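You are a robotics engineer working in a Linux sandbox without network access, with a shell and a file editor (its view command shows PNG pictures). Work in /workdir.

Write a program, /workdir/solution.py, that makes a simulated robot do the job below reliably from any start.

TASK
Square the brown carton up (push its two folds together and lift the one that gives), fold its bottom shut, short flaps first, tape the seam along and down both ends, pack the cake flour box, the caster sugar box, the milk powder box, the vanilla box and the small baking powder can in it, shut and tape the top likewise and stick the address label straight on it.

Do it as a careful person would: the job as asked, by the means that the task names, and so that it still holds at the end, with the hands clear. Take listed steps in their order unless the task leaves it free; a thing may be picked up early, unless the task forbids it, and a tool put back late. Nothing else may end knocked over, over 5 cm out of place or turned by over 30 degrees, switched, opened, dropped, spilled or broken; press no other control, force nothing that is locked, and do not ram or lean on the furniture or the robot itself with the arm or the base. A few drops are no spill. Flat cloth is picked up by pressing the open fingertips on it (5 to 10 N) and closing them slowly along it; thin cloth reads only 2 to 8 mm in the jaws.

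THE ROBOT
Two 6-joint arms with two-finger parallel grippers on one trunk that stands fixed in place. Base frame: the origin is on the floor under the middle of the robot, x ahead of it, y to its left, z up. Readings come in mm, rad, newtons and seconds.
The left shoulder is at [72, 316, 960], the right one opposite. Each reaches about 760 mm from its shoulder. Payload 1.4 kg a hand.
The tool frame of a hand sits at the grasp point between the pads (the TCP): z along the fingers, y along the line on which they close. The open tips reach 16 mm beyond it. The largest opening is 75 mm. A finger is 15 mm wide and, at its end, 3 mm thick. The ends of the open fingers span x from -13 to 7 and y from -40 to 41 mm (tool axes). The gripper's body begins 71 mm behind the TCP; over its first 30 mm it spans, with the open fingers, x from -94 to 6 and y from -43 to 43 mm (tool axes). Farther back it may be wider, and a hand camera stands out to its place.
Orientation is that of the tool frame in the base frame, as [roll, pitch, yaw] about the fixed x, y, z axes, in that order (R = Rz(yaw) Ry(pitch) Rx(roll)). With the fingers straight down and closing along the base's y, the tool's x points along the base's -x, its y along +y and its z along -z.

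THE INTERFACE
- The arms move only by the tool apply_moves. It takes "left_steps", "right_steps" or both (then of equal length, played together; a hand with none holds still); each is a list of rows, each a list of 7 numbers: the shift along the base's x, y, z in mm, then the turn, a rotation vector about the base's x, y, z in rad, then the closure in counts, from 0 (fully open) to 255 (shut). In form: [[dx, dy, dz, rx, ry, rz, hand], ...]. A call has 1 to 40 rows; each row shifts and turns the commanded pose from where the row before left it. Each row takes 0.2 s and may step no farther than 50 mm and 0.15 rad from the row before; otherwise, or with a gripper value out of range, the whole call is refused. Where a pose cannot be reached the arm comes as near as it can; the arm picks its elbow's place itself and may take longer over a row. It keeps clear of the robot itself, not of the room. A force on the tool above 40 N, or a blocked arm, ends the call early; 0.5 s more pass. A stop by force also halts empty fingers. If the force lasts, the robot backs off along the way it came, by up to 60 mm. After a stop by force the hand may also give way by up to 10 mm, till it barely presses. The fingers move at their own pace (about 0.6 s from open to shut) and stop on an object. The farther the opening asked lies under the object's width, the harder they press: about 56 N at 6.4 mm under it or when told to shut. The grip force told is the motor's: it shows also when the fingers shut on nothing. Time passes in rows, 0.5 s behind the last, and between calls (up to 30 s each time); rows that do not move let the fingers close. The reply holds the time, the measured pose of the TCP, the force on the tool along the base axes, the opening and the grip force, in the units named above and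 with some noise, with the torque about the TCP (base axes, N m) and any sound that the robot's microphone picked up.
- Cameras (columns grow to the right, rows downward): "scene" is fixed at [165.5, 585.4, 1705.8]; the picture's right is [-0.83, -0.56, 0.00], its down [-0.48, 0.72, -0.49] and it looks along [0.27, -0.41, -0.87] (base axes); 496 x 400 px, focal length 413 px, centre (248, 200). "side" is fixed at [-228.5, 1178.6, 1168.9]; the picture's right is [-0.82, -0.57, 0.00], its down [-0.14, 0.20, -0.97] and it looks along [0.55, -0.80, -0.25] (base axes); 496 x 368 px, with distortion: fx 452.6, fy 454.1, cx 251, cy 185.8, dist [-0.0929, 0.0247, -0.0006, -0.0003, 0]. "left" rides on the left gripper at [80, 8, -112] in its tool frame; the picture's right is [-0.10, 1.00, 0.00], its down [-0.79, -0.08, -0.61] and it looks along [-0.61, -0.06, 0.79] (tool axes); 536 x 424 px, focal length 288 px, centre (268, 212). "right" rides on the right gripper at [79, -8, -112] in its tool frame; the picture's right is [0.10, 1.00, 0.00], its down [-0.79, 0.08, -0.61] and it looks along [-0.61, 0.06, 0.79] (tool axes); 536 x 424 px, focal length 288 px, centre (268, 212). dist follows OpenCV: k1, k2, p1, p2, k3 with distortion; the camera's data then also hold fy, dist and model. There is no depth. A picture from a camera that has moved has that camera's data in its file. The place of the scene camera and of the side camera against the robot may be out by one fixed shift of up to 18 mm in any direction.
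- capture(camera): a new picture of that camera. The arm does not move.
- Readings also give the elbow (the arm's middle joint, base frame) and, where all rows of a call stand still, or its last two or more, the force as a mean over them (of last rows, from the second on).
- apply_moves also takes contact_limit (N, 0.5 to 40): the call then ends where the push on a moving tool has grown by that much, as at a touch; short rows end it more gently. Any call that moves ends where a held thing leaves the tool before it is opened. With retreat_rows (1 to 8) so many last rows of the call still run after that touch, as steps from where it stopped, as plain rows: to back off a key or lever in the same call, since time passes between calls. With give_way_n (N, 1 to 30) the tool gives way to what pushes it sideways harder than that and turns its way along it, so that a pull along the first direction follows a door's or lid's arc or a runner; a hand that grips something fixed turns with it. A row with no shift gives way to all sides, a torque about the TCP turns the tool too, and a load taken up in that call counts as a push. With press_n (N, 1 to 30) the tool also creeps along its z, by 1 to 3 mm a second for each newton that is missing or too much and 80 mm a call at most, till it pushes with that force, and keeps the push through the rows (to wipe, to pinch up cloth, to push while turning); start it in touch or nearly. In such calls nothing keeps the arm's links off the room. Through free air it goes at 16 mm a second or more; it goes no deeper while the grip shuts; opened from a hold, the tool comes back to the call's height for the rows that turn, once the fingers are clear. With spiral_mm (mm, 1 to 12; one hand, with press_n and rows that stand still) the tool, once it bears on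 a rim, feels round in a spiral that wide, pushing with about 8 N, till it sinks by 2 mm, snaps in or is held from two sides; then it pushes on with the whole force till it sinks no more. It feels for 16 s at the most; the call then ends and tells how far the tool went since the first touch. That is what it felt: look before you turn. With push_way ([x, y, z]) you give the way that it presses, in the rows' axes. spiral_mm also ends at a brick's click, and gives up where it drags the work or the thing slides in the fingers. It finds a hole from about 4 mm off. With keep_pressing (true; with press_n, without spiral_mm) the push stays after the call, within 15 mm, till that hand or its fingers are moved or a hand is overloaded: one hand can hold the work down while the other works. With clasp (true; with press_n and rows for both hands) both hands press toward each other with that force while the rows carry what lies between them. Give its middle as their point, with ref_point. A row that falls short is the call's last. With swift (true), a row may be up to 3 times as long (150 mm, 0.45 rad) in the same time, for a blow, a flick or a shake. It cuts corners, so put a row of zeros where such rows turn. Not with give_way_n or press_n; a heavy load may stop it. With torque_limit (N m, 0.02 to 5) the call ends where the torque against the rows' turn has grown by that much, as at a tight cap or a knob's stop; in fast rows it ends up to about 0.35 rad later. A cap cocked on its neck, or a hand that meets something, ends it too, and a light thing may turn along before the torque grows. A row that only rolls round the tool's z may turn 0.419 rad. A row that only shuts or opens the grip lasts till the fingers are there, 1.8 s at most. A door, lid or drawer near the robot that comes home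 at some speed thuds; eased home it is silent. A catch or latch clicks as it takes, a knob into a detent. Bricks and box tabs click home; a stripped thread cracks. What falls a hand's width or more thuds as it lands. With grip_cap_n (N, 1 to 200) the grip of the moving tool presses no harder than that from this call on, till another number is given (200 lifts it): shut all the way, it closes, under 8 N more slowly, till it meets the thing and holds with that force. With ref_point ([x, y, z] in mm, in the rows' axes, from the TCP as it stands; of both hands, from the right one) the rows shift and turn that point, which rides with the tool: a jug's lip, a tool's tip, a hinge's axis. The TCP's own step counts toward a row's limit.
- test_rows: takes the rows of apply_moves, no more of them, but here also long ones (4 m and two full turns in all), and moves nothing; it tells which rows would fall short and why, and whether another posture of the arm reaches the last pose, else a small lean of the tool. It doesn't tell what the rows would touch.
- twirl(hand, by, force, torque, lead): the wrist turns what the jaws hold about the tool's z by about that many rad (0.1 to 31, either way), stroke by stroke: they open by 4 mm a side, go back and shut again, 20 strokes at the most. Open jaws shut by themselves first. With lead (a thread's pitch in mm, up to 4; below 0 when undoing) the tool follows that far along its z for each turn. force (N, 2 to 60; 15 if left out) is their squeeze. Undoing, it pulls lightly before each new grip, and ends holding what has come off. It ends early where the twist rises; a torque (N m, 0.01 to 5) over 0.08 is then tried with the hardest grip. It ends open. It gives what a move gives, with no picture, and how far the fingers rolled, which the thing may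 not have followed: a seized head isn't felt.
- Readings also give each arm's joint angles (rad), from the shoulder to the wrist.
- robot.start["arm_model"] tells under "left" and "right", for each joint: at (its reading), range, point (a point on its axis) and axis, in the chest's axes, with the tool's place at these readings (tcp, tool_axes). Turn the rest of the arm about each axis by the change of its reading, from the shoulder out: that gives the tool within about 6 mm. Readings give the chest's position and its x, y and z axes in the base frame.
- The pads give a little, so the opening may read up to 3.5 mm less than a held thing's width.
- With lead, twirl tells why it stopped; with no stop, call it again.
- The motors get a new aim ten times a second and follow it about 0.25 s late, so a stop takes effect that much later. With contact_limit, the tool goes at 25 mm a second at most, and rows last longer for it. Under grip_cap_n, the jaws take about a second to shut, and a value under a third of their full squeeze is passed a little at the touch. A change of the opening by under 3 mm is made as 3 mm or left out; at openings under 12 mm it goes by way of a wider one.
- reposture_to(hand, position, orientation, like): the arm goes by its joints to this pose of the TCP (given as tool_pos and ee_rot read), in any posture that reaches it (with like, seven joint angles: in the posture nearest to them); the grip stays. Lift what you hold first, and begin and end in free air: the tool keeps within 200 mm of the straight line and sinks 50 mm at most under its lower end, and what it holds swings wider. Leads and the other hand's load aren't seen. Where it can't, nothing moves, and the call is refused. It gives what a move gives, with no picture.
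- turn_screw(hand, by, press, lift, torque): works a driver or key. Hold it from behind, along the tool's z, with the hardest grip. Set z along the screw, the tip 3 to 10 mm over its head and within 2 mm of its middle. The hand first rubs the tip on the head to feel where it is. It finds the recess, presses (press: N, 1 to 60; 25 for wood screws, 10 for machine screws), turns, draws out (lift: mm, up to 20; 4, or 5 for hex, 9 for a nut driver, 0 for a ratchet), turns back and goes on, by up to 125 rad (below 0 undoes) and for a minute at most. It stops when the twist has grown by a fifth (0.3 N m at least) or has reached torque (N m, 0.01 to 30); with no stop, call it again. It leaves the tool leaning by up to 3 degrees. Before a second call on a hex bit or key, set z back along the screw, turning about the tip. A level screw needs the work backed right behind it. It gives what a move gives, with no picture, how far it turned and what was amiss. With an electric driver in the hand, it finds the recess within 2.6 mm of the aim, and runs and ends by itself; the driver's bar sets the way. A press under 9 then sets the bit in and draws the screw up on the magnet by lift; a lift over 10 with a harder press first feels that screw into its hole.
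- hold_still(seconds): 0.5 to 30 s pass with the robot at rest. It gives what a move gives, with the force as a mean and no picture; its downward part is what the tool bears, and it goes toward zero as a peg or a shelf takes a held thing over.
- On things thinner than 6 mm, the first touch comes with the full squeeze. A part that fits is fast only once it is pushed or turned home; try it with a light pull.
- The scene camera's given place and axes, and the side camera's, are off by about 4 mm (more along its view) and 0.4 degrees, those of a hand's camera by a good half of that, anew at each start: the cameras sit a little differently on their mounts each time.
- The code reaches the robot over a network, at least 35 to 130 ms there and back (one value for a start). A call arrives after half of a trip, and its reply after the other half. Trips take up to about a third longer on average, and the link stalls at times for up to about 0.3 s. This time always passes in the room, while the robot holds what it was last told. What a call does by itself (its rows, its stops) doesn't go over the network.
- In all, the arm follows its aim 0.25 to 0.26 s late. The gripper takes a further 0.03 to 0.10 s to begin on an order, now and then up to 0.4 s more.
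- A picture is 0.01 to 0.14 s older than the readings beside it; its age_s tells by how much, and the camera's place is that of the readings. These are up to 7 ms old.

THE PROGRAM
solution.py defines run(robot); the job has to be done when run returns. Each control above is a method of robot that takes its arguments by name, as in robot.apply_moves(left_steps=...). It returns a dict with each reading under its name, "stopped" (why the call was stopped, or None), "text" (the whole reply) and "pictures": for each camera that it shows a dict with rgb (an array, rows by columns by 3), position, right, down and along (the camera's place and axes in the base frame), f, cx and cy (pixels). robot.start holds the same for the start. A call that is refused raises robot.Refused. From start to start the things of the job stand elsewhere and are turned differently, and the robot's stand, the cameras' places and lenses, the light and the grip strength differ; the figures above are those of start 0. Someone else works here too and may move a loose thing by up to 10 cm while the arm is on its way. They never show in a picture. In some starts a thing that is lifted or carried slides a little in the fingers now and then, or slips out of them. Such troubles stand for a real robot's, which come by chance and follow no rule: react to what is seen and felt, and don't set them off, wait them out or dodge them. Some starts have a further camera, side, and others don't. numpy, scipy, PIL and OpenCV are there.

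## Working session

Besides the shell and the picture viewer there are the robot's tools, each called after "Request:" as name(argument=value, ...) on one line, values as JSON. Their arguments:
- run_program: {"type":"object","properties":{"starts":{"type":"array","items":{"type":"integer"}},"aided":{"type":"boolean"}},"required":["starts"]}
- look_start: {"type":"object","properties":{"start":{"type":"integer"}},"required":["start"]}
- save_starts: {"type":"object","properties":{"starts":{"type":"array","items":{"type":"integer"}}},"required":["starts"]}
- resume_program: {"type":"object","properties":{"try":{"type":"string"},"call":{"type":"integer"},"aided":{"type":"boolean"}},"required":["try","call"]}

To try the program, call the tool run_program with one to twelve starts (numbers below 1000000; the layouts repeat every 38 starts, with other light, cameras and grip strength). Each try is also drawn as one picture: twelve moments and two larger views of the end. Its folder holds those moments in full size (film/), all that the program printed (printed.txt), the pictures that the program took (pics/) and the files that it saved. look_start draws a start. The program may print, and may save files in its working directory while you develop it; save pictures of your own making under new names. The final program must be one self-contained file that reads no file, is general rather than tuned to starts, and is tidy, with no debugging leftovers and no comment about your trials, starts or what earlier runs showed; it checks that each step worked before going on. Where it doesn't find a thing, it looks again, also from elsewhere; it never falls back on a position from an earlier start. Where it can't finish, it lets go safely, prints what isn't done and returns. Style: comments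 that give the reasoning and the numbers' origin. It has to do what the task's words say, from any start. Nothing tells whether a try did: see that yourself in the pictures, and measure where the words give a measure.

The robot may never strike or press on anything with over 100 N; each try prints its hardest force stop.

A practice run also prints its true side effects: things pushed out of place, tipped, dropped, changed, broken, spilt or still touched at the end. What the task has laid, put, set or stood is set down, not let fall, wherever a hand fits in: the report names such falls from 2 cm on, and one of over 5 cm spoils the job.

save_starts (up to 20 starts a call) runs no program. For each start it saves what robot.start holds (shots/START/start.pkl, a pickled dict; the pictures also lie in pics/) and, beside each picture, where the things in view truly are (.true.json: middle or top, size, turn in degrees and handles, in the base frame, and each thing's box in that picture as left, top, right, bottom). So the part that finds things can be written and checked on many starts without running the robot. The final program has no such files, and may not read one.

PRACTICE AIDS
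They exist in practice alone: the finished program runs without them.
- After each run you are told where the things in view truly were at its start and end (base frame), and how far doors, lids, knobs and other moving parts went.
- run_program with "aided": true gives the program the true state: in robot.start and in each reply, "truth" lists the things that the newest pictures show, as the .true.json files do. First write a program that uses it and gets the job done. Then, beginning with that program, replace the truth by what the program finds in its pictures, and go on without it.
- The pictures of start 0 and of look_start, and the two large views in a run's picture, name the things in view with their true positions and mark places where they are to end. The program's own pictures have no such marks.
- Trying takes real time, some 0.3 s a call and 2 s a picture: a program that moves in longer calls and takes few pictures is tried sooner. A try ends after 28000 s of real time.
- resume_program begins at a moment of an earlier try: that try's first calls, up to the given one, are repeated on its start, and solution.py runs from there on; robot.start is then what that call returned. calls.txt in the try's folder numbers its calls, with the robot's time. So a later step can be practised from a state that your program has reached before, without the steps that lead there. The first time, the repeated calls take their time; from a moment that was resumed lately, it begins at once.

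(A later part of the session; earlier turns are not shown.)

```bash
cd /workdir && cat src/j_tape.py src/l_pack.py
```

```text
# ----------------------------------------------------------------------------------------------
# Taping. The left hand holds the carton while the gun comes up the right end and along the seam.
# The left end is out of the gun's reach, so the carton is turned round for a second strip.
# ----------------------------------------------------------------------------------------------
GUN_WEIGHT = 4.3    # N, as the arm reads it; it acts 10 mm ahead of the gun's middle
GUN_BALLS = np.vstack([rod(HANDLE - 62 * X, HANDLE + 58 * X, 16, 6), rod(ROLL, ROLL, 60, 1), rod((100, -30, 0), (100, -30, 0), 32, 1),
                       rod(ROLLER - 16 * Z, ROLLER + 16 * Z, 14, 3)])
GUN_JAWS = 50


def grip_gun(job, grasp):
    arm = job.arm[RIGHT]
    arm.grip = jaws(GUN_JAWS)
    job.approach({RIGHT: shifted(grasp, 70 * Z)}, TAPE_GUN)
    job.lead(RIGHT, shifted(grasp, 30 * Z), wait=1)
    job.settle(RIGHT, tries=2)
    job.lead(RIGHT, grasp, speed=80, wait=1)
    job.grip({RIGHT: SHUT}, wait=5)
    require(18 < arm.width < 25, "the fingers missed the gun's handle")


def release_gun(job, gun):
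    job.grip({RIGHT: jaws(GUN_JAWS)}, wait=3)
    job.arm[RIGHT].held = None
    job.shift(RIGHT, 80 * Z)
    return job.locate(TAPE_GUN, gun, hands=[RIGHT])


def gun_slide(gun, goal):
    """The gun's places on its way to the goal, turning about the roll."""
    turn, start, end = azimuth(gun.R.T @ goal.R[:, 0]), gun.p + gun.R @ ROLL, goal.p + goal.R @ ROLL
    places = [(start + share * (end - start), rot(Z, share * turn) @ gun.R) for share in np.linspace(0, 1, 7)]
    return [gun.at(roll - R @ ROLL, R) for roll, R in places]


def gun_work(grasps, *choices, enough=EASY):
    """The hand at, and over, each of the poses that grasps(gun, *choice) gives."""
    return Work(lambda *choice: [{RIGHT: shifted(grasp, height * Z)} for grasp in grasps(*choice) for height in (0, 72)],
                *choices, touches=(TAPE_GUN, "board", "table"), width=GUN_JAWS, enough=enough)


TAKING_GUN = gun_work(lambda gun: [gun_grasp(gun)])


def slide_gun(job, goal):
    """A slanted hand tips the gun a little, so it is slanted only if it cannot reach it otherwise."""
    gun = job.things[TAPE_GUN]
    slant = job.choose(gun_work(lambda start, *slant: [gun_pivot_grasp(place, *slant) for place in (start, goal)],
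                                (0, 12, -12, 22), (10, 25), enough=0), gun)
    grip_gun(job, gun_pivot_grasp(gun, *slant))
    job.lead(RIGHT, *(gun_pivot_grasp(place, *slant) for place in gun_slide(gun, goal)[1:]), speed=80, wait=2)
    require(gun_lies_at(release_gun(job, goal), goal), "the gun did not come along")


def gun_lies_at(gun, goal):
    return np.linalg.norm((gun.p - goal.p)[:2]) < 18 and abs(azimuth(gun.R.T @ goal.R[:, 0])) < 8


def move_gun(job, why, goal):
    job.attempt(why, lambda: slide_gun(job, goal), lambda: job.locate(TAPE_GUN, hands=[RIGHT]), lambda: gun_lies_at(job.things[TAPE_GUN], goal))


def gun_resting_place(job):
    """As the gun lies, the wrist cannot take it the way round that taping needs: turn it, and well out of the carton's way."""
    gun, board, places = job.gun_home, job.things["board"], []
    for turn, ahead, right in product(range(-30, -76, -5), range(-30, 91, 15), range(0, 81, 10)):
        R = rot(Z, turn) @ gun.R
        goal = gun.at(gun.p + gun.R @ (ROLL + vec(ahead, -right, 0)) - R @ ROLL, R)
        way = np.vstack([carried(GUN_BALLS, *place.pose) for place in gun_slide(gun, goal)[2:]])
        on_board = np.abs((goal.p + R @ ROLLER - board.p) @ board.R)[:2] < (165, 135)
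        if on_board.all() and job.room.clearance(way, but=(TAPE_GUN, CARTON, "board", "table")) > 6:
            places.append((goal, (170 - ahead - right) / 400 - turn / 1000))
    place = job.best_place([TAKING_GUN, gun_work(lambda goal: [gun_pivot_grasp(goal)])], places)
    require(place, "there is no room to turn the tape gun")
    return place


def have_gun(job, hold):
    arm, job.hold = job.arm[RIGHT], hold
    arm.load, arm.touch, arm.held = (GUN_WEIGHT, hold[0] + hold[1] @ (10 * X)), hold[0] + hold[1] @ ROLLER, carried(GUN_BALLS, *hold)


def measure_hold(job):
    """The gun may slide or droop between the jaws. The hand's camera sees its roll, free of any error of the arm."""
    arm, (p, R) = job.arm[RIGHT], job.hold
    arm.held = None
    if not 18 < arm.width < 25:
        arm.load = 0.0, 0 * Z
        job.note(TAPE_GUN, job.gun_rest.at(vec(*arm.point(p)[:2], job.gun_rest.p[2]), job.gun_rest.R))
        raise Trouble("the gun slipped out of the fingers")
    view = job.look(RIGHT)
    (view.p, view.R), view.doubt = hold_of(view, arm.pose()), ON_HAND
    for slips in ([(0, 0)], product((0, 10, 20, -10), (0, 10, 20, -10))):
        guesses = [GUN.at(rot(Y, -droop) @ p + slide * X, rot(Y, -droop) @ R) for slide, droop in slips]
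        fits = [fitted(guess, (4, 1.5, 4, 1, 3, 0.3), [view], [], CLOSE_REACHES) for guess in guesses]
        gun, views = max(fits, key=lambda fit: merit(*fit, []))
        if merit(gun, views, []) > 0.33:
            return have_gun(job, gun.pose)
    have_gun(job, job.hold)


def take_gun(job):
    if not job.suits([TAKING_GUN], job.locate(TAPE_GUN, hands=[RIGHT])):
        slide_gun(job, job.gun_rest)
    gun = job.things[TAPE_GUN]
    grip_gun(job, gun_grasp(gun))
    have_gun(job, hold_of(job.forget(TAPE_GUN), gun_grasp(gun)))
    job.shift(RIGHT, 70 * Z, speed=60, wait=2)
    measure_hold(job)


def put_gun_down(job):
    job.travel({RIGHT: shifted(holding(job.gun_rest, job.hold), 70 * Z)}, wait=1)
    measure_hold(job)
    arm, pose = job.arm[RIGHT], holding(job.gun_rest, job.hold)
    job.lead(RIGHT, shifted(pose, 14 * Z), wait=1)
    job.settle(RIGHT, tries=2)
    job.lead(RIGHT, shifted(pose, -2 * Z), speed=40, wait=1)
    arm.load = 0.0, 0 * Z
    job.lead(RIGHT, pose, speed=40, wait=1)
    release_gun(job, job.gun_rest)


STRADDLE = Work(lambda carton, lean: [{LEFT: astride(carton, height, lean)} for height in (0, 70)], (35, 42))
# The roller's way, as (along the seam, over the top, rake): to the end wall, up it, and round the corner in
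# the air, since it would leap off the corner; then onto the top, along it, and up till the tape is cut.
TO_WALL, ON_WALL, UP_WALL = (-150, -52, -35), (-125, -52, -35), (-125, -27, -35)
ROUND_CORNER = (-127, -24, -35), (-138, -4, -30), (-132, 22, -15), (-100, 24, 5)
STRIP_END = 50
STRIP = Work(lambda carton: [{RIGHT: gun_grasp(gun_on(carton, *place))} for place in
                             (TO_WALL, UP_WALL, *ROUND_CORNER[2:], (STRIP_END, 10, 10), (STRIP_END - 12, 112, -20))], touches=(TAPE_GUN,))
TAPING = [STRADDLE, STRIP]


def hold_shut(job):
    """A fingertip on each long flap, 55 mm from its crease; the jaws close as the flaps go down."""
    carton, arm, (lean,) = job.carton, job.arm[LEFT], job.choose(STRADDLE)
    rest = min((carton.flaps[UP, NEAR] + carton.flaps[UP, FAR]) / 2, 80)

    def stage(angle, force, above=0.0):
        return (*astride(carton, 55 * cosd(angle) + CARD * (sind(angle) - 1) + above, lean), -force * Z,
                jaws(2 * (FLAP - 55 * sind(angle) + CARD * cosd(angle))))

    arm.grip, arm.touch = OPEN, TOE
    job.approach({LEFT: stage(rest, 0, 34)[:2], RIGHT: job.arm[RIGHT].aim}, still=(RIGHT,))
    job.lead(LEFT, stage(rest, 0), speed=60, wait=1)
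    job.lead(LEFT, *(stage(rest + share * (90 - rest), 14 * share * sind(rest + share * (90 - rest))) for share in np.linspace(0.2, 1, 5)),
             stage(90, 17), speed=30, wait=2)
    job.note(CARTON, carton.folded(near=90, far=90, left=90, right=90))
    require(arm.point(TOE)[2] < carton.top[2] + 7, "the long flaps did not go down")


def run_strip(job):
    carton, left, right = job.carton, job.arm[LEFT], job.arm[RIGHT]
    aside = 0.0

    def roller(place, inward=0.0, down=0.0):
        return *holding(gun_on(carton, *place, aside), job.hold), inward * carton.along - down * Z

    def braced(force):
        return *left.aim, -17 * Z - force * carton.along

    job.travel({RIGHT: roller(TO_WALL)[:2]}, wait=1)
    measure_hold(job)
    job.lead(RIGHT, roller(TO_WALL))
    job.settle(RIGHT, tries=2)
    # The tape takes on a wall from 4.5 N and on the top from 3 N; the joints' friction may swallow 3 N more.
    job.follow({RIGHT: [roller(ON_WALL), roller(ON_WALL, 7.5)], LEFT: [braced(0), braced(4)]}, speed=40, wait=2)
    job.lead(RIGHT, roller(UP_WALL, 7.5, -0.5), speed=40, wait=1)
    job.follow({RIGHT: [roller(place) for place in ROUND_CORNER], LEFT: [braced(0)] * 4}, speed=60, wait=1)
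    job.lead(RIGHT, roller((-100, 6, 5)), speed=40, wait=1)
    down = 8.0
    job.lead(RIGHT, roller((-100, 10, 5), 0, down), speed=40, wait=2)
    for along in (-60, -15, STRIP_END):
        if along == STRIP_END:
            # By now the tape holds the flaps, and the left hand is in the gun's way.
            job.lead(LEFT, (*left.aim, 0 * Z), shifted(left.aim, 40 * (Z + carton.along)), speed=100)
            job.travel({LEFT: PARKED[LEFT]})
        aside -= 0.7 * (right.point(right.touch) - carton.top) @ carton.away
        down = np.clip(down + 0.7 * (7 - GUN_WEIGHT - right.force[2]), 6, 13)
        job.lead(RIGHT, roller((along, 10, 10), 1, down), speed=60, wait=2)
    job.lead(RIGHT, *(roller(place) for place in ((STRIP_END, 12, 10), (STRIP_END, 46, 0), (STRIP_END - 12, 112, -20))), speed=100, wait=1)


def tape_on(views, points, across, normal):
    """For each point of a line on the card, whether there is tape: it is far less blue than the card 44 mm to either side."""
    shown = np.zeros(len(points), bool)
    for view in views:
        pixels = view.project(points[:, None] + np.outer((-14, -8, 8, 14, -48, -40, 40, 48), across))
        red, _, blue = np.moveaxis(cv2.remap(cv2.blur(view.rgb, (3, 3)), np.float32(pixels), None, cv2.INTER_LINEAR) + 10.0, -1, 0)
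        blueness = np.log(blue / red)
        facing = unit(view.p - points[0]) @ normal > 0.2
        shown |= facing & view.shows(pixels).all(1) & (np.median(blueness[:, 4:], 1) - np.median(blueness[:, :4], 1) > 0.15)
    return shown


def check_strip(job):
    """The strip is to run from 40 mm down the right end to beyond the middle of the top."""
    carton, views = job.carton, []
    corner = carton.top - (LONG / 2 + CARD) * carton.along
    for swing in (45, 10):
        views += job.pictures(corner + 100 * carton.along, [RIGHT], swing, 390)
        on_top = tape_on(views, corner + np.outer(range(10, 131, 10), carton.along), carton.away, Z)
        on_wall = tape_on(views, corner - np.outer(range(12, 41, 7), Z), carton.away, -carton.along)
        if on_top.all() and on_wall.all():
            break
    if on_top.mean() > 0.5:
        job.note(CARTON, carton.but(taped=(*carton.taped, UP)))
    require(on_top.all() and on_wall.all(), "the tape has not taken everywhere")


def tape_right_half(job, later):
    arrange(job, TAPING, later)
    job.attempt("take the tape gun", lambda: take_gun(job), lambda: job.locate(TAPE_GUN, hands=[RIGHT]))
    try:
        hold_shut(job)
        run_strip(job)
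    except Trouble:
        job.withdraw()
        raise
    finally:
        if job.arm[RIGHT].held is not None:
            put_gun_down(job)
    check_strip(job)
    job.locate(CARTON)


def tape_seam(job, later):
    job.attempt("tape the seam", lambda: tape_right_half(job, []))
    turn_round(job, job.standing_place(TAPING, later, job.carton))
    job.attempt("tape the seam's other half", lambda: tape_right_half(job, later))
# ----------------------------------------------------------------------------------------------
# Packing. The hand is 200 mm long with its camera, so the flaps are first bent out of its way.
# ----------------------------------------------------------------------------------------------
def spreading(carton, hand, tilt, angle, gap=0.0, height=0.0, force=0.0):
    """The left fingertip inside the far flap, the right one inside the near flap."""
    wall = FAR if hand == LEFT else NEAR
    (crease, way, _), inward = carton.flap(wall, angle), -carton.wall(wall)[1]
    R = rot(cross(Z, inward), -10) @ from_the_end(hand, carton.along, tilt)
    return *touching(crease + 52 * way + gap * inward + height * Z, inward, R), -force * inward


SPREAD = {hand: Work(lambda carton, tilt, hand=hand: [{hand: spreading(carton, hand, tilt, 0, 15, 45)}, {hand: spreading(carton, hand, tilt, -22)}],
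                     (33, 40)) for hand in SIDE}
SPLAY = Work(lambda carton, *tilts: [{hand: shifted(short_flap_splay(carton, hand, angle, tilt, gap), height * Z) for hand, tilt in zip(SIDE, tilts)}
                                     for angle, gap, height in ((0, 20, 45), (-52, 0, 0))], (12, 24), (26, 38, 14))
OPENING = [*SPREAD.values(), SPLAY]


def spread_long_flaps(job):
    """Leaning in ever so little, they would jam the short flaps."""
    arrange(job, SPREAD.values(), [SPLAY, *PACKING])
    carton, tilts = job.carton, {hand: job.choose(SPREAD[hand])[0] for hand in SIDE}

    def stage(angle, *more):
        return {hand: spreading(carton, hand, tilts[hand], angle, *more) for hand in SIDE}

    for arm in job.arm.values():
        arm.grip, arm.touch = SHUT, TIP
    job.approach({hand: pose[:2] for hand, pose in stage(None, 15, 45).items()})
    job.lead_both(stage(None, 15), stage(None, 6), stage(-22, 0, 0, 6), speed=60, wait=2)
    job.pause(CREEP / 2)
    job.lead_both(stage(None, 4), stage(None, 8, 45), speed=70)
    job.locate(CARTON, carton.folded(near=-8, far=-8))
    require(max(job.carton.flaps[UP, NEAR], job.carton.flaps[UP, FAR]) < 1, "a long flap still leans in")


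def splay_short_flaps(job):
    """To their stop at 45 degrees, from where they come back to 25. That takes some 6 N."""
    arrange(job, [SPLAY], PACKING)
    carton, tilts = job.carton, dict(zip(SIDE, job.choose(SPLAY)))

    def stage(angle, gap=0.0, height=0.0, force=0.0):
        return {hand: (*shifted(short_flap_splay(carton, hand, angle, tilts[hand], gap), height * Z), force * carton.flap(hand, angle)[2])
                for hand in SIDE}

    job.approach({hand: pose[:2] for hand, pose in stage(None, 20, 45).items()})
    first = min(carton.flaps[UP, hand] for hand in SIDE)
    job.lead_both(stage(None, 16), stage(None), *(stage(first + share * (-52 - first), force=7 * share) for share in np.linspace(0.2, 1, 5)),
                  speed=70, wait=2)
    job.pause(CREEP / 2)
    job.lead_both(stage(-40, force=2), stage(-25), stage(-25, 25, 30), speed=90)
    job.locate(CARTON, carton.folded(left=-24, right=-24))
    require(max(job.carton.flaps[UP, hand] for hand in SIDE) < -14, "a short flap is still in the way")


# Where the goods go, in this order: along the seam, away from the robot, and over the carton's floor.
# The boxes lie lengthwise in two rows with room for a finger between them; the can stands on the flour.
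SLOTS = {FLOUR: (-45, 36, 0), SUGAR: (-35, -37, 0), MILK: (59, -40, 0), VANILLA: (60, 40, 0), CAN: (-8, 38, 40)}
GOODS_GRIP = 16     # N: twenty times the heaviest box's weight, and gentle on card


def size_of(name):
    return GOODS[name].bulk[0].size


def slot(carton, name, lean=0.0):
    """A good in its place; leant, its top tips toward the carton's middle and it stands on its inner edge."""
    (along, away, height), size = SLOTS[name], size_of(name)
    middle = carton.p + along * carton.along + away * carton.away + (height + size[2] / 2 + CARD - HIGH / 2) * Z
    edge, tip = np.sign(away) * size[1] / 2 * carton.away + size[2] / 2 * Z, rot(carton.along, -np.sign(away) * lean)
    return GOODS[name].at(middle - edge + tip @ edge, tip @ np.column_stack([carton.along, -carton.away, Z]))


def goods_grasp(good, pitch, offset, depth=17.0):
    """Across the good's width, the tips so deep; pitched, so that the hand's body rises clear of the right flap."""
    return good.p + good.R @ vec(offset, 0, good.bulk[0].size[2] / 2 + 16 - depth), good.R @ rot(Y, pitch) @ frame(-Z, x=X)


def lowering(carton, name, lean, grasp, heights):
    """The hand so high over a good's place. At the top, the wrist's range asks for a pitch of 25 degrees."""
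    good, heights = slot(carton, name, lean), np.minimum(heights, 185 - SLOTS[name][2])
    (p, R), more = goods_grasp(good, *grasp), max(25 - grasp[0], 0)
    return [(p + height * good.R[:, 2], rot(good.R[:, 1], more * max(height - 25, 0) / 160) @ R) for height in heights]


PACKING = [Work(lambda carton, name=name: [{LEFT: pose} for pose in lowering(carton, name, 12, (25, 0), (0, 185))]) for name in SLOTS]


def picking(good, pitch, offset, turn, cant):
    """Poses at a good, and before and over it. A hand that is canted sideways reaches farther; the good then tips into line."""
    good = good.changed(vec(0, 0, 0, 0, 0, turn))
    pose, tip = goods_grasp(good, pitch, offset), rot(good.R[:, 0], cant)
    grasp = with_point(pose[0] + pose[1] @ TIP, tip @ pose[1])
    return grasp, shifted(grasp, 32 * tip[:, 2]), shifted(grasp, 42 * tip[:, 2] + 15 * Z)


def best_picking(job, name, pitch, offset):
    """The room that is left at best, and for that the turn of the hand, its cant, and the spare opening of the jaws."""
    def room(turn, cant, spare):
        stages = [{LEFT: pose} for pose in picking(job.things[name], pitch, offset, turn, cant)]
        return min(EASY, job.ease(stages, (name, "tray", "table"), size_of(name)[1] + spare))

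    choices = product(range(0, 360, 20 if name == CAN else 180), (0, -7, 7, -14, 14, -20, 20), (22, 14))
    return max(((room(*choice), *choice) for choice in choices), key=lambda c: c[0] - abs(c[2]) / 4 + c[3] / 4)


def way_in(job, name):
    """The lean, the grasp's pitch and offset, and the picking that keep the hand farthest from all else."""
    boxes = job.carton.boxes() + [box for packed in job.packed for box in slot(job.carton, packed).boxes()]
    pickings = {grasp: best_picking(job, name, *grasp) for grasp in product(range(30, 4, -5), (0,) if name == CAN else (0, 12, 22))}

    def score(lean, grasp):
        poses = lowering(job.carton, name, lean, grasp, (0, 25, 50, 80, 110, 185))
        gap = min(gaps(arm_balls(LEFT, joints_for(LEFT, *pose)[0], size_of(name)[1] + 6), boxes).min() for pose in poses[:-1])
        reach = min(job.arm[LEFT].room(pose) for pose in poses)
        return min(gap, 8) + min(pickings[grasp][0], ENOUGH) + 300 * min(reach, 0.05) - 0.05 * lean - 0.1 * grasp[1]

    lean, grasp = max(product((10, 14, 18), pickings), key=lambda choice: score(*choice))
    return lean, *grasp, *pickings[grasp][1:]


def has_good(job, name):
    return abs(job.arm[LEFT].width + 1 - size_of(name)[1]) < 4


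def let_go_of(job, name):
    arm, wider = job.arm[LEFT], jaws(max(size_of(name)[1] + 9, job.arm[LEFT].width + 6))
    arm.held, arm.load = None, (0.0, 0 * Z)
    job.grip({LEFT: wider}, wait=3)
    job.grip({LEFT: wider}, wait=1, grip_cap_n=200)


def pack(job, name):
    waiting = [work for other, work in zip(SLOTS, PACKING) if other not in job.packed]
    arrange(job, waiting[:1], waiting)
    arm, size, good = job.arm[LEFT], size_of(name), job.things[name]
    lean, pitch, offset, turn, cant, spare = way_in(job, name)
    grasp, before, over = picking(good, pitch, offset, turn, cant)
    depth = 17 + size[1] / 2 * sind(abs(cant))
    high, low, down, clear = lowering(job.carton, name, lean, (pitch, offset, depth), (185, 25, -1, 175))
    arm.grip, arm.touch = jaws(size[1] + spare), 0 * Z
    job.approach({LEFT: over}, name)
    job.lead(LEFT, before, wait=1)
    job.settle(LEFT, tries=2)
    job.lead(LEFT, grasp, speed=60, wait=1)
    try:
        job.grip({LEFT: SHUT}, wait=6, grip_cap_n=GOODS_GRIP)
        require(has_good(job, name), "the fingers missed it")
        held = Box(*hold_of(good, goods_grasp(good, pitch, offset, depth)), size)
        # The goods weigh about as much as water does, less two fifths.
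        arm.held, arm.load = np.column_stack([held.corners(), np.full(8, 4)]), (size.prod() / 170000, held.p)
        del job.room.things[name]
        job.lead(LEFT, before, over, speed=100)
        job.approach({LEFT: high})
        require(has_good(job, name), "it slipped out of the fingers")
        job.lead(LEFT, low, speed=90, wait=1)
        job.settle(LEFT, tries=1)
        job.lead(LEFT, down, speed=40, wait=1)
    except Trouble:
        if has_good(job, name):
            job.withdraw()
            job.travel({LEFT: over})
            job.lead(LEFT, before, grasp, speed=60, wait=2)
        let_go_of(job, name)
        job.note(name, good)
        raise
    let_go_of(job, name)
    job.packed.append(name)
    del job.things[name]
    job.lead(LEFT, clear, speed=100)
    job.look(LEFT)
    job.locate(CARTON)


def pack_goods(job):
    def look_for(name):
        job.locate(CARTON)
        if name not in job.packed:
            job.locate(name, hands=[LEFT])

    job.attempt("spread the long flaps", lambda: spread_long_flaps(job))
    job.attempt("splay the short flaps", lambda: splay_short_flaps(job))
    for name in SLOTS:
        job.attempt(f"pack the {name}", lambda: pack(job, name), lambda: look_for(name), lambda: name in job.packed)
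```

```bash
cd /workdir && cat src/k_move.py src/z_run.py && cat dev.py
```

```text
# ----------------------------------------------------------------------------------------------
# Moving the erect carton with two fingertips: sliding it, turning it round, and turning it over.
# ----------------------------------------------------------------------------------------------
POKE_TURNS = [pointing(tilt, toward, roll) for tilt in range(0, 61, 15) for toward in range(0, 360 if tilt else 1, 30) for roll in range(0, 360, 30)]


def pokes(job, hand, spots):
    """The smoothest run of poses that keeps a fingertip on the spots (point, normal, carton), for as many as can be reached."""
    fixed, layers, total, last = job.room.boxes(but=(CARTON,)), [], None, None
    for p, normal, carton in spots:
        options, boxes = [], fixed + carton.boxes()
        for pose in (touching(p, normal, R) for R in POKE_TURNS if R[:, 2] @ normal < 0.1):
            q, room = joints_for(hand, *pose, job.arm[hand].offset)
            if room > 0.1 and (last is None or np.linalg.norm(last - q * JOINT_LEVER, axis=1).min() < 260):
                # The farther from the touch, the more room is asked for.
                balls = arm_balls(hand, q, 0)
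                far = np.linalg.norm(balls[:, :3] - p, axis=1)
                gap = gaps((balls + np.outer(np.minimum(0.12 * far, 16), (0, 0, 0, 1)))[far > 26], boxes).min()
                if gap > 0:
                    options.append((pose, q * JOINT_LEVER, 60 * max(0, 0.4 - room) + 6 * max(0, 4 - gap)))
        if not options:
            break
        poses, postures, costs = zip(*options)
        sums = np.zeros((len(poses), 1)) if last is None else total + (cdist(postures, last) / 20) ** 2
        total, last = sums.min(1) + costs, np.array(postures)
        layers.append((poses, sums.argmin(1)))
    way, k = [], layers and total.argmin()
    for poses, before in reversed(layers):
        way.insert(0, poses[k])
        k = before[k]
    return way


def push_along(job, states, spot, force, slack):
    """Take the carton through these states by two opposite fingertips; spot(carton) is the right one's (point, normal).

    Returns the plan, cut short where an arm's reach ends, as (states, stage(k, gap, force)).
    """
    spots = {RIGHT: [(*spot(state), state) for state in states]}
    spots[LEFT] = [(state.p + (p - state.p) * [-1, -1, 1], -normal, state) for p, normal, state in spots[RIGHT]]
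    ways = {hand: pokes(job, hand, spots[hand]) for hand in SIDE}
    count = min(map(len, ways.values()))

    def stage(k, gap, push=0.0):
        return {hand: (*shifted(ways[hand][k], gap * spots[hand][k][1]), -push * spots[hand][k][1]) for hand in SIDE}

    def act():
        for arm in job.arm.values():
            arm.grip, arm.touch = SHUT, TIP
        job.approach({hand: pose[:2] for hand, pose in stage(0, 20).items()})
        job.lead_both(stage(0, -slack), speed=40, wait=1)
        job.lead_both(*(stage(k, -slack, force) for k in range(count)), speed=60, wait=2)
        job.lead_both(stage(count - 1, 0), stage(count - 1, 22), speed=50)
        job.locate(CARTON, states[count - 1])

    return count, act


def on_the_way(carton, goal, turn, count):
    return [carton.put(*(carton.p + share * (goal.p - carton.p))[:2], azimuth(carton.along) + share * turn) for share in np.linspace(0, 1, count)]


def slide_carton(job, goal):
    """Clasp it by the middles of its end walls, and drag it."""
    states = on_the_way(job.carton, goal, azimuth(goal.along) - azimuth(job.carton.along), 4)
    count, act = push_along(job, states, lambda state: (state.p - (LONG / 2 + CARD) * state.along + 5 * Z, -state.along), 7, 4)
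    require(count > 1, "the fingers cannot get at the carton's ends")
    act()


def turning_stroke(job, goal, most):
    """Push two opposite walls near their ends: that turns the carton anticlockwise about its middle."""
    carton, plans = job.carton, []
    for wall in WALLS:
        def spot(state, wall=wall):
            middle, normal, _, width = state.wall(wall)
            return middle + CARD * normal + (width / 2 - 22) * cross(Z, normal) + 22 * Z, normal

        # The right fingertip can follow its spot from the side near the robot round to the far side.
        start = azimuth(spot(carton)[0] - carton.p)
        turn = min(most, (-28 if wall in SIDE else -2) - start)
        if start > -135 and turn > 5:
            states = on_the_way(carton, goal, turn, int(turn / 14) + 2)
            count, act = push_along(job, states, spot, 0, 0)
            plans.append((turn * (count - 1) / (len(states) - 1), act))
    turn, act = max(plans, key=lambda plan: plan[0], default=(0, None))
    require(turn > 5, "the fingers cannot get at the carton's corners")
    act()


def turn_round(job, goal):
    """Turn the carton anticlockwise till it stands as the goal does, with its ends swapped."""
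    def missing():
        return (azimuth(goal.along) + 180 - azimuth(job.carton.along) + 45) % 360 - 45

    for _ in range(6):
        if missing() < 9:
            return job.note(CARTON, job.carton.ends_swapped())
        job.attempt("turn the carton round", lambda: turning_stroke(job, goal, missing()), done=lambda: missing() < 9)
    raise Trouble("could not turn the carton round")


def arrange(job, works, later=()):
    """See to it that the carton stands square, where these works can be done, and if it can be the later ones too."""
    for _ in range(2):
        carton = job.carton
        if not job.suits(works, carton):
            goal = job.standing_place(works, later, carton)
            if distance(goal.pose, carton.pose) > 10:
                slide_carton(job, goal) if carton.firm else carry(job, works, later)
        # Pushed at its ends, a carton that is more than 7 degrees out of square folds up.
        if not job.carton.firm and abs(job.carton.skew - 90) > 5:
            handle(job, SHEAR, job.carton)


def clasp_stages(carton, tilts, heights, gap):
    """Both fingertips 42 mm under the carton's middle, and lifted by so much."""
    return [{hand: end_clasp(hand, carton.p + (height - 42) * Z, carton.along, gap, tilt) for hand, tilt in zip(SIDE, tilts)} for height in heights]


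CLASP_TILTS = ((20, 34), (20, 45), (34, 34), (10, 45))
CLASP = Work(lambda carton, tilts: clasp_stages(carton, tilts, (0,), 24) + clasp_stages(carton, tilts, (87,), 0), CLASP_TILTS)
UNCLASP = Work(lambda carton, tilts: clasp_stages(carton, tilts, (89,), 24) + clasp_stages(carton, tilts, (158,), 0), CLASP_TILTS)


def overturned(carton):
    return carton.at(carton.p, rot(carton.along, 180) @ carton.R).faces_swapped().resting()


def find_either_way_up(job):
    return job.locate(CARTON, job.carton, overturned(job.carton))


def turn_over(job):
    """Lifted by two fingertips under its centre of gravity, the carton swings over between them by itself."""
    arrange(job, [CLASP])
    carton = job.carton
    goal = job.standing_place([UNCLASP], [*OPENING, *PACKING], overturned(carton), range(100, 131, 5))
    (tilts,) = job.choose(Work(lambda state, tilts: CLASP.stages(state, tilts) + UNCLASP.stages(goal, tilts), CLASP_TILTS))
    # 4 mm off the middle toward the robot, so that it tips away from the robot.
    start, end = carton.p - 4 * carton.away, goal.p + 12 * goal.away

    def stage(share, away, height, gap=-3.0, force=5.0):
        along = rot(Z, min(share / 0.6, 1) * (azimuth(goal.along) - azimuth(carton.along))) @ carton.along
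        p = vec(*(start + share * (end - start))[:2], TABLE + height) + away * cross(along, Z)
        return {hand: (*end_clasp(hand, p, along, gap, tilt), force * (0.12 * Z - SIDE[hand] * along)) for hand, tilt in zip(SIDE, tilts)}

    low = carton.p[2] - 42 - TABLE
    for arm in job.arm.values():
        arm.grip, arm.touch = SHUT, TIP
    job.approach({hand: pose[:2] for hand, pose in stage(0, 0, low, 24).items()})
    job.lead_both(stage(0, 0, low, -5, 0), speed=40, wait=1)
    job.lead_both(stage(0, 0, low), speed=40, wait=2)
    job.lead_both(stage(0, 8, 112), speed=40)
    # Slowly, for nothing damps the swing. Its corners clear the table when the fingertips are 170 mm up.
    job.lead_both(stage(0.3, 0, 140), stage(0.6, -15, 170), speed=14, wait=8)
    job.note(CARTON, goal)
    for away, height in ((-22, 140), (-10, 118), (0, 99)):
        job.lead_both(stage(1, away, height), speed=25, wait=2)
    job.lead_both(stage(1, 0, 101, 0, 0), stage(1, 0, 101, 25, 0), speed=50)
    require(UP not in find_either_way_up(job).taped, "the carton did not swing over")
# ----------------------------------------------------------------------------------------------
# The job from beginning to end.
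# ----------------------------------------------------------------------------------------------
def get_gun_ready(job):
    job.gun_rest = gun_resting_place(job)
    move_gun(job, "turn the tape gun", job.gun_rest)


def erect_carton(job):
    job.attempt("square the carton up", lambda: square_up(job), lambda: find_lying(job, job.carton.skew), lambda: is_square(job.carton))


def stand_carton(job):
    lay = job.carton
    job.attempt("stand the carton up", lambda: carry(job, [], shutting(job)), lambda: job.locate(CARTON, job.carton, lay), lambda: job.carton.stands)


def shut_bottom(job):
    fold_shut(job, 166)


def tape_bottom(job):
    tape_seam(job, [CLASP])


def set_upright(job):
    job.attempt("turn the carton over", lambda: turn_over(job), lambda: find_either_way_up(job), lambda: UP not in job.carton.taped)


def shut_top(job):
    job.attempt("move the carton", lambda: arrange(job, shutting(job)))
    fold_shut(job, 140)


def tape_top(job):
    tape_seam(job, [])


def put_gun_back(job):
    move_gun(job, "put the tape gun back", job.gun_home)


STEPS = [("finding the things", look_round), ("readying the tape gun", get_gun_ready), ("squaring the carton up", erect_carton),
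         ("standing it up", stand_carton), ("folding the bottom shut", shut_bottom), ("taping the bottom", tape_bottom),
         ("turning the carton over", set_upright), ("packing", pack_goods), ("folding the top shut", shut_top),
         ("taping the top", tape_top), ("sticking the label on", stick_label), ("putting the tape gun back", put_gun_back)]


def run(robot):
    job = Job(robot)
    for k, (_, step) in enumerate(STEPS):
        try:
            step(job)
        except Trouble as trouble:
            print(f"Stopped: {trouble}. Not done: {', '.join(name for name, _ in STEPS[k:])}.")
            break
    job.withdraw()
    job.travel(PARKED)
# development harness: runs sol.STEPS with logging against the truth, checkpoints, saved views
import sys,pickle,os,glob,time,traceback
import numpy as np
np.set_printoptions(precision=1,suppress=True,linewidth=170)
import sol
from scipy.optimize import least_squares
cv2=sol.cv2; cv2.setNumThreads(1)
from sol import *
KNOWN=('clock','left_','right_','chest','left joints allow','right joints allow','stops so far')
OPT=dict(override=False,verbose=False,scene=False)
class Link:
    def __init__(s,robot,n=0): s.r=robot; s.start=robot.start; s.Refused=robot.Refused; s.n=n; s.truth={}; s.last={}; s.clock=robot.start.get('clock',0)
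    def __getattr__(s,name):
        f=getattr(s.r,name)
        def call(**kw):
            try: r=f(**kw)
            except Exception as e: print('   ! refused',s.n,where(),str(e)[:200]); raise
            s.n+=1; s.clock=r.get('clock',s.clock)
            if name=='capture': s.last={t['name']:t for t in r.get('truth') or []}; s.truth.update(s.last)
            else:
                s.truth={}
                x=[l for l in r['text'].split('\n') if not l.startswith(KNOWN)]
                if x: print('   !',s.n,where(),' | '.join(x)[:200],file=MOVES if all(l.startswith('heard: rip') or l=='heard: snap' for l in x) else sys.stdout)
            return r
        return call
SKIP={'call','send','play','follow','lead','lead_both','shift','grip','travel','settle','pictures','locate','approach','look','confirm','where','_follow','_locate','_look','_confirm','<lambda>','<listcomp>','<dictcomp>','_require','require','_choose','choose','go','_send'}
def where():
    f=sys._getframe(1)
    while f.f_back and f.f_code.co_name in SKIP: f=f.f_back
    return '%s:%d'%(f.f_code.co_name,f.f_lineno-f.f_code.co_firstlineno)
FR=[np.zeros(3),np.eye(3)]
def to_arm(p): return FR[1]@vec(*p)+FR[0]
TNAME={CAN:'small baking powder can',TAPE_GUN:'red tape gun',**{n:n for n in (FLOUR,SUGAR,MILK,VANILLA,ADDRESS)}}
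def fit_frame(job,T):
    P=[(vec(*T[t]['centre']),job.things[n].p,n) for n,t in TNAME.items() if t in T and n in job.things]
    if 'brown carton' in T: w=job.carton.wall(NEAR); P.append((vec(*T['brown carton']['centre']),w[0]+1.75*w[1],CARTON))
    r=lambda x:np.ravel([(rot(Z,x[2]+1e-9)@a-b)[:2]+x[:2] for a,b,_ in P])
    x=least_squares(r,np.zeros(3),loss='soft_l1').x; FR[:]=vec(*x[:2],0),rot(Z,x[2]+1e-9)
    print('frame',x,' '.join('%s(%.0f,%.0f)'%(p[2].split()[-2 if 'box' in p[2] else -1],*e) for p,e in zip(P,r(x).reshape(-1,2))))
def variants(c): return [c,c.ends_swapped(),c.faces_swapped(),c.faces_swapped().ends_swapped()]
WN={'front':NEAR,'back':FAR,'left':LEFT,'right':RIGHT}
def true_carton(T,guess):
    obs=[((UP if n.split()[3]=='bottom' else DOWN,WN[n.split()[2]]),to_arm(t['pivot']),FR[1]@vec(*t['axis']),t['now']) for n,t in T.items() if n.endswith('flap')]
    if len(obs)<2: return None
    w=[T['brown carton '+n]['now'] if n!='back wall' else 180-T['brown carton '+n]['now'] for n in ('left wall','right wall','back wall') if 'brown carton '+n in T]
    best=None
    for k,g in enumerate(variants(guess)):
        c=g.but(skew=w[0] if w else g.skew,flaps={**g.flaps,**{o[0]:o[3] for o in obs}})
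        def res(x):
            d=c.changed(x); o=[]
            for (e,wl),p,a,_ in obs:
                cr,way,n=d.flap(wl,0,e); o+=[cr+1.75*n-p,60*(cross(n,way)-a)]
            return np.r_[np.ravel(o),x[3:]*.005]
        s=least_squares(res,np.zeros(6)); cost=np.linalg.norm(s.x[3:])/57+np.abs(s.fun).max()/20
        if best is None or cost<best[0]:
            t=variants(c.changed(s.x))[k]; mark=variants(g.but(flaps={**dict.fromkeys(FLAPS,0),**{o[0]:1 for o in obs}}))[k]
            t.seen=[key for key in FLAPS if mark.flaps[key]]; t.has_skew=bool(w); t.res=np.abs(s.fun).max(); best=cost,t
    return best[1]
def true_thing(name,T,guess):
    if name==CARTON: return true_carton(T,guess)
    t=T.get(TNAME.get(name))
    if t:
        per=90 if name in(TAPE_GUN,ADDRESS) else 180; d=(t['yaw']+azimuth(FR[1][:,0])-azimuth(guess.R[:,0])+per/2)%per-per/2
        o=guess.at(to_arm(t['centre']),rot(Z,d+1e-9)@guess.R); o.tilt=t.get('tilt'); return o
def brief(c):
    if not isinstance(c,Carton): return '(%.0f,%.0f,%.0f) az%.0f'%(*c.p,azimuth(c.R[:,0]))
    return '(%.0f,%.0f,%.0f) az%.0f sk%.0f '%(*c.p,azimuth(c.along),c.skew)+','.join('%.0f'%c.flaps[UP,w] for w in WALLS)
def differ(c,t):
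    e=(c.p-t.p); r=np.degrees(rotvec(c.R@t.R.T))
    if not isinstance(c,Carton): return 'd(%.0f,%.0f,%.0f) yaw%.1f tilt%s'%(*e,r[2],t.tilt),np.abs(e[:2]).max()>9 or abs(r[2])>6
    f=[c.flaps[UP,w]-t.flaps[UP,w] if (UP,w) in t.seen else None for w in WALLS]
    low=[t.flaps[k] for k in t.seen if k[0]==DOWN and abs(t.flaps[k]-c.flaps[k])>5]
    return ('d(%.0f,%.0f,%.0f) r(%.0f,%.0f,%.1f) '%(*e,*r)+('sk%.0f '%(c.skew-t.skew) if t.has_skew else '')+','.join('?' if v is None else '%.0f'%v for v in f)+(' low%s'%low if low else ''),
            np.abs(e).max()>9 or abs(r[2])>4 or abs(c.skew-t.skew)>6 or max(abs(v or 0) for v in f)>9)
def bare(v):
    v=copy(v); v.__dict__={k:x for k,x in v.__dict__.items() if k not in('gradients','edge_maps')}; v.colour_maps={}; return v
VIEWS=[]
look0=Robot.look
def _look(s,hand):
    v=look0(s,hand); v.truth=s.link.last; v.n=s.link.n; v.tool=s.arm[hand].pose(); v.width=s.arm[hand].width; v.hold=s.hold; VIEWS.append(v)
    if sys._getframe(1).f_code.co_name in('measure_hold','pack','lay_label','take_label','test'): pickle.dump(dict(views=[bare(v)],things=dict(s.things),frame=list(FR),where=where(),packed=list(s.packed)),open('shot_%04d.pkl'%s.link.n,'wb'))
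    return v
Robot.look=_look
def record(kind,job,**k):
    things={n:t for n,t in job.things.items()}
    pickle.dump(dict(views=[bare(v) for v in VIEWS],things=things,frame=list(FR),where=where(),**k),open('%s_%04d.pkl'%(kind,job.link.n),'wb'))
merit0=sol.merit; MER=[]
def _merit(*a): m=merit0(*a); MER.append(m); return m
sol.merit=_merit
locate0=Job.locate
def _locate(s,name,*g,**k):
    VIEWS.clear(); MER.clear(); guess=g[0] if g else s.things[name]; t0=time.process_time()
    try: c=locate0(s,name,*g,**k); err=None
    except Trouble as e: c,err=guess,e
    t1=time.process_time()-t0
    if OPT['scene']: s.link.capture(camera='scene')
    t=true_thing(name,s.link.truth,c); d,bad=differ(c,t) if t else ('',False)
    print('#%d %s %s %s m%.2f/%dv %.0fs %s%s'%(s.link.n,where(),name.split()[-2 if 'box' in name else -1],brief(c),max(MER or [0]),len(VIEWS),t1,d,' BAD' if bad or err else ''))
    record('loc',s,name=name,guesses=g or (guess,),result=c,true=t)
    if OPT['override'] and t and (bad or err):
        s.note(name,t); return t
    if err: raise err
    return c
Job.locate=_locate
confirm0=Job.confirm
def _confirm(s,name,*hands):
    VIEWS.clear(); MER.clear(); c=s.things[name]; err=None
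    try: confirm0(s,name,*hands)
    except Trouble as e: err=e
    t=true_thing(name,s.link.truth,c); d,bad=differ(c,t) if t else ('',False)
    if err or bad or OPT['verbose']: print('   c',s.link.n,where(),np.round(np.array(MER)*100),d,err or '')
    record('con',s,name=name,true=t,merit=list(MER))
    if err and not(OPT['override'] and not bad): raise err
Job.confirm=_confirm
follow0=Robot.follow
def _follow(s,paths,*a,**k):
    try: follow0(s,paths,*a,**k)
    finally:
        o=''
        for h in paths:
            m=s.arm[h]; p,R=m.pose(); o+=' %s%s e%s r%s F%s w%.1f'%(h[0],np.int32(np.round(m.point(m.touch))),np.int32(np.round(m.point(m.touch)-m.aim[0]-m.aim[1]@m.touch)),np.int32(np.round(np.degrees(rotvec(R@m.aim[1].T)))),np.int32(np.round(m.force)),m.width)
        print(s.link.n,where(),o,file=MOVES)
Robot.follow=_follow
send0=Robot.send; LAG=[]
def _send(s,commands,**k):
    try: send0(s,commands,**k)
    finally:
        for h in commands:
            a=s.arm[h]; LAG.append(dict(n=s.link.n,where=where(),hand=h,rows=np.float32([joints_for(h,*c[:2])[0] for c in commands[h]]),q=a.q,way=a.way.copy(),bias=a.bias.copy(),load=a.load,push=a.push,touch=a.touch,force=a.force,twist=a.twist,aim=a.reading_for(a.aim),stopped=s.reading.get('stopped')))
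Robot.send=_send
tape0=sol.tape_on
def _tape(views,points,across,normal):
    r=tape0(views,points,across,normal); print('   tape',''.join('#' if x else '.' for x in r),end='\n' if normal[2]<.5 else '')
    pickle.dump(dict(views=[bare(v) for v in views],args=(points,across,normal)),open('tape_%04d_%d.pkl'%(views[-1].n,normal[2]>.5),'wb')); return r
sol.tape_on=_tape
hold0=sol.measure_hold
def _hold(job):
    MER.clear(); hold0(job); p,R=job.hold; g=hold_of(GUN,gun_grasp(GUN)); d=p+R@ROLLER-g[0]-g[1]@ROLLER
    print('   hold',job.link.n,'m%.2f'%max(MER),d,file=MOVES if np.abs(d).max()<8 and max(MER)>.3 else sys.stdout)
sol.measure_hold=_hold
choose0=Job.choose
def _choose(s,work,thing=None):
    e,c=s.best_choice(work,thing or s.carton)
    if e<3: print('   low',where(),c,round(e))
    return choose0(s,work,thing)
Job.choose=_choose
def save_ck(job,k):
    job.grip({h:a.grip for h,a in job.arm.items()},wait=1)
    d={a:b for a,b in job.__dict__.items() if a not in('link','reading')}
    pickle.dump((job.link.n,d,list(FR)),open('ck_%d.pkl'%k,'wb')); print('== ck%d call %d t%.0f'%(k,job.link.n,job.link.clock))
def begin(robot,frm=None,**opt):
    global MOVES
    OPT.update(opt); sys.stdout=open('log.txt','w',buffering=1); MOVES=open('moves.txt','w',buffering=1)
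    if frm is None: return Job(Link(robot)),0
    run_,k=frm; n,d,fr=pickle.load(open(glob.glob(f'/workdir/runs/{run_}*')[0]+f'/ck_{k}.pkl','rb')); FR[:]=fr
    L=Link(robot,n); L.start=pickle.load(open('/workdir/shots/0/start.pkl','rb')); job=Job(L); job.__dict__.update(d); job.reading=robot.start
    for h,a in job.arm.items():
        old=a.read_pose[0]; a.read(robot.start); assert np.linalg.norm(old-a.read_pose[0])<8,'RESUME MISMATCH'
    return job,k
def main(robot,frm=None,upto=99,steps=None,**opt):
    job,k0=begin(robot,frm,**opt)
    for k,(name,step) in enumerate(STEPS):
        if k<k0 or k>=upto or (steps and k not in steps): continue
        t=time.process_time(); VIEWS.clear(); MER.clear()
        try: step(job)
        except Exception as e:
            print('FAILED',name,repr(e),[f'{f.name}:{f.lineno}' for f in traceback.extract_tb(sys.exc_info()[2])][1:]); job.link.capture(camera='scene'); break
        finally:
            pickle.dump(LAG,open('lag.pkl','wb'))
            if k==0:
                T={t['name']:t for t in robot.start.get('truth',[])}
                for v in VIEWS: T.update(v.truth)
                if T and CARTON in job.things: fit_frame(job,T)
                record('survey',job); print('edge',job.table_edge,'views',len(VIEWS),'carton',CARTON in job.things and brief(job.carton))
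        print('-- %s cpu %.0fs'%(name,time.process_time()-t),end=' '); save_ck(job,k+1)
    return job
```

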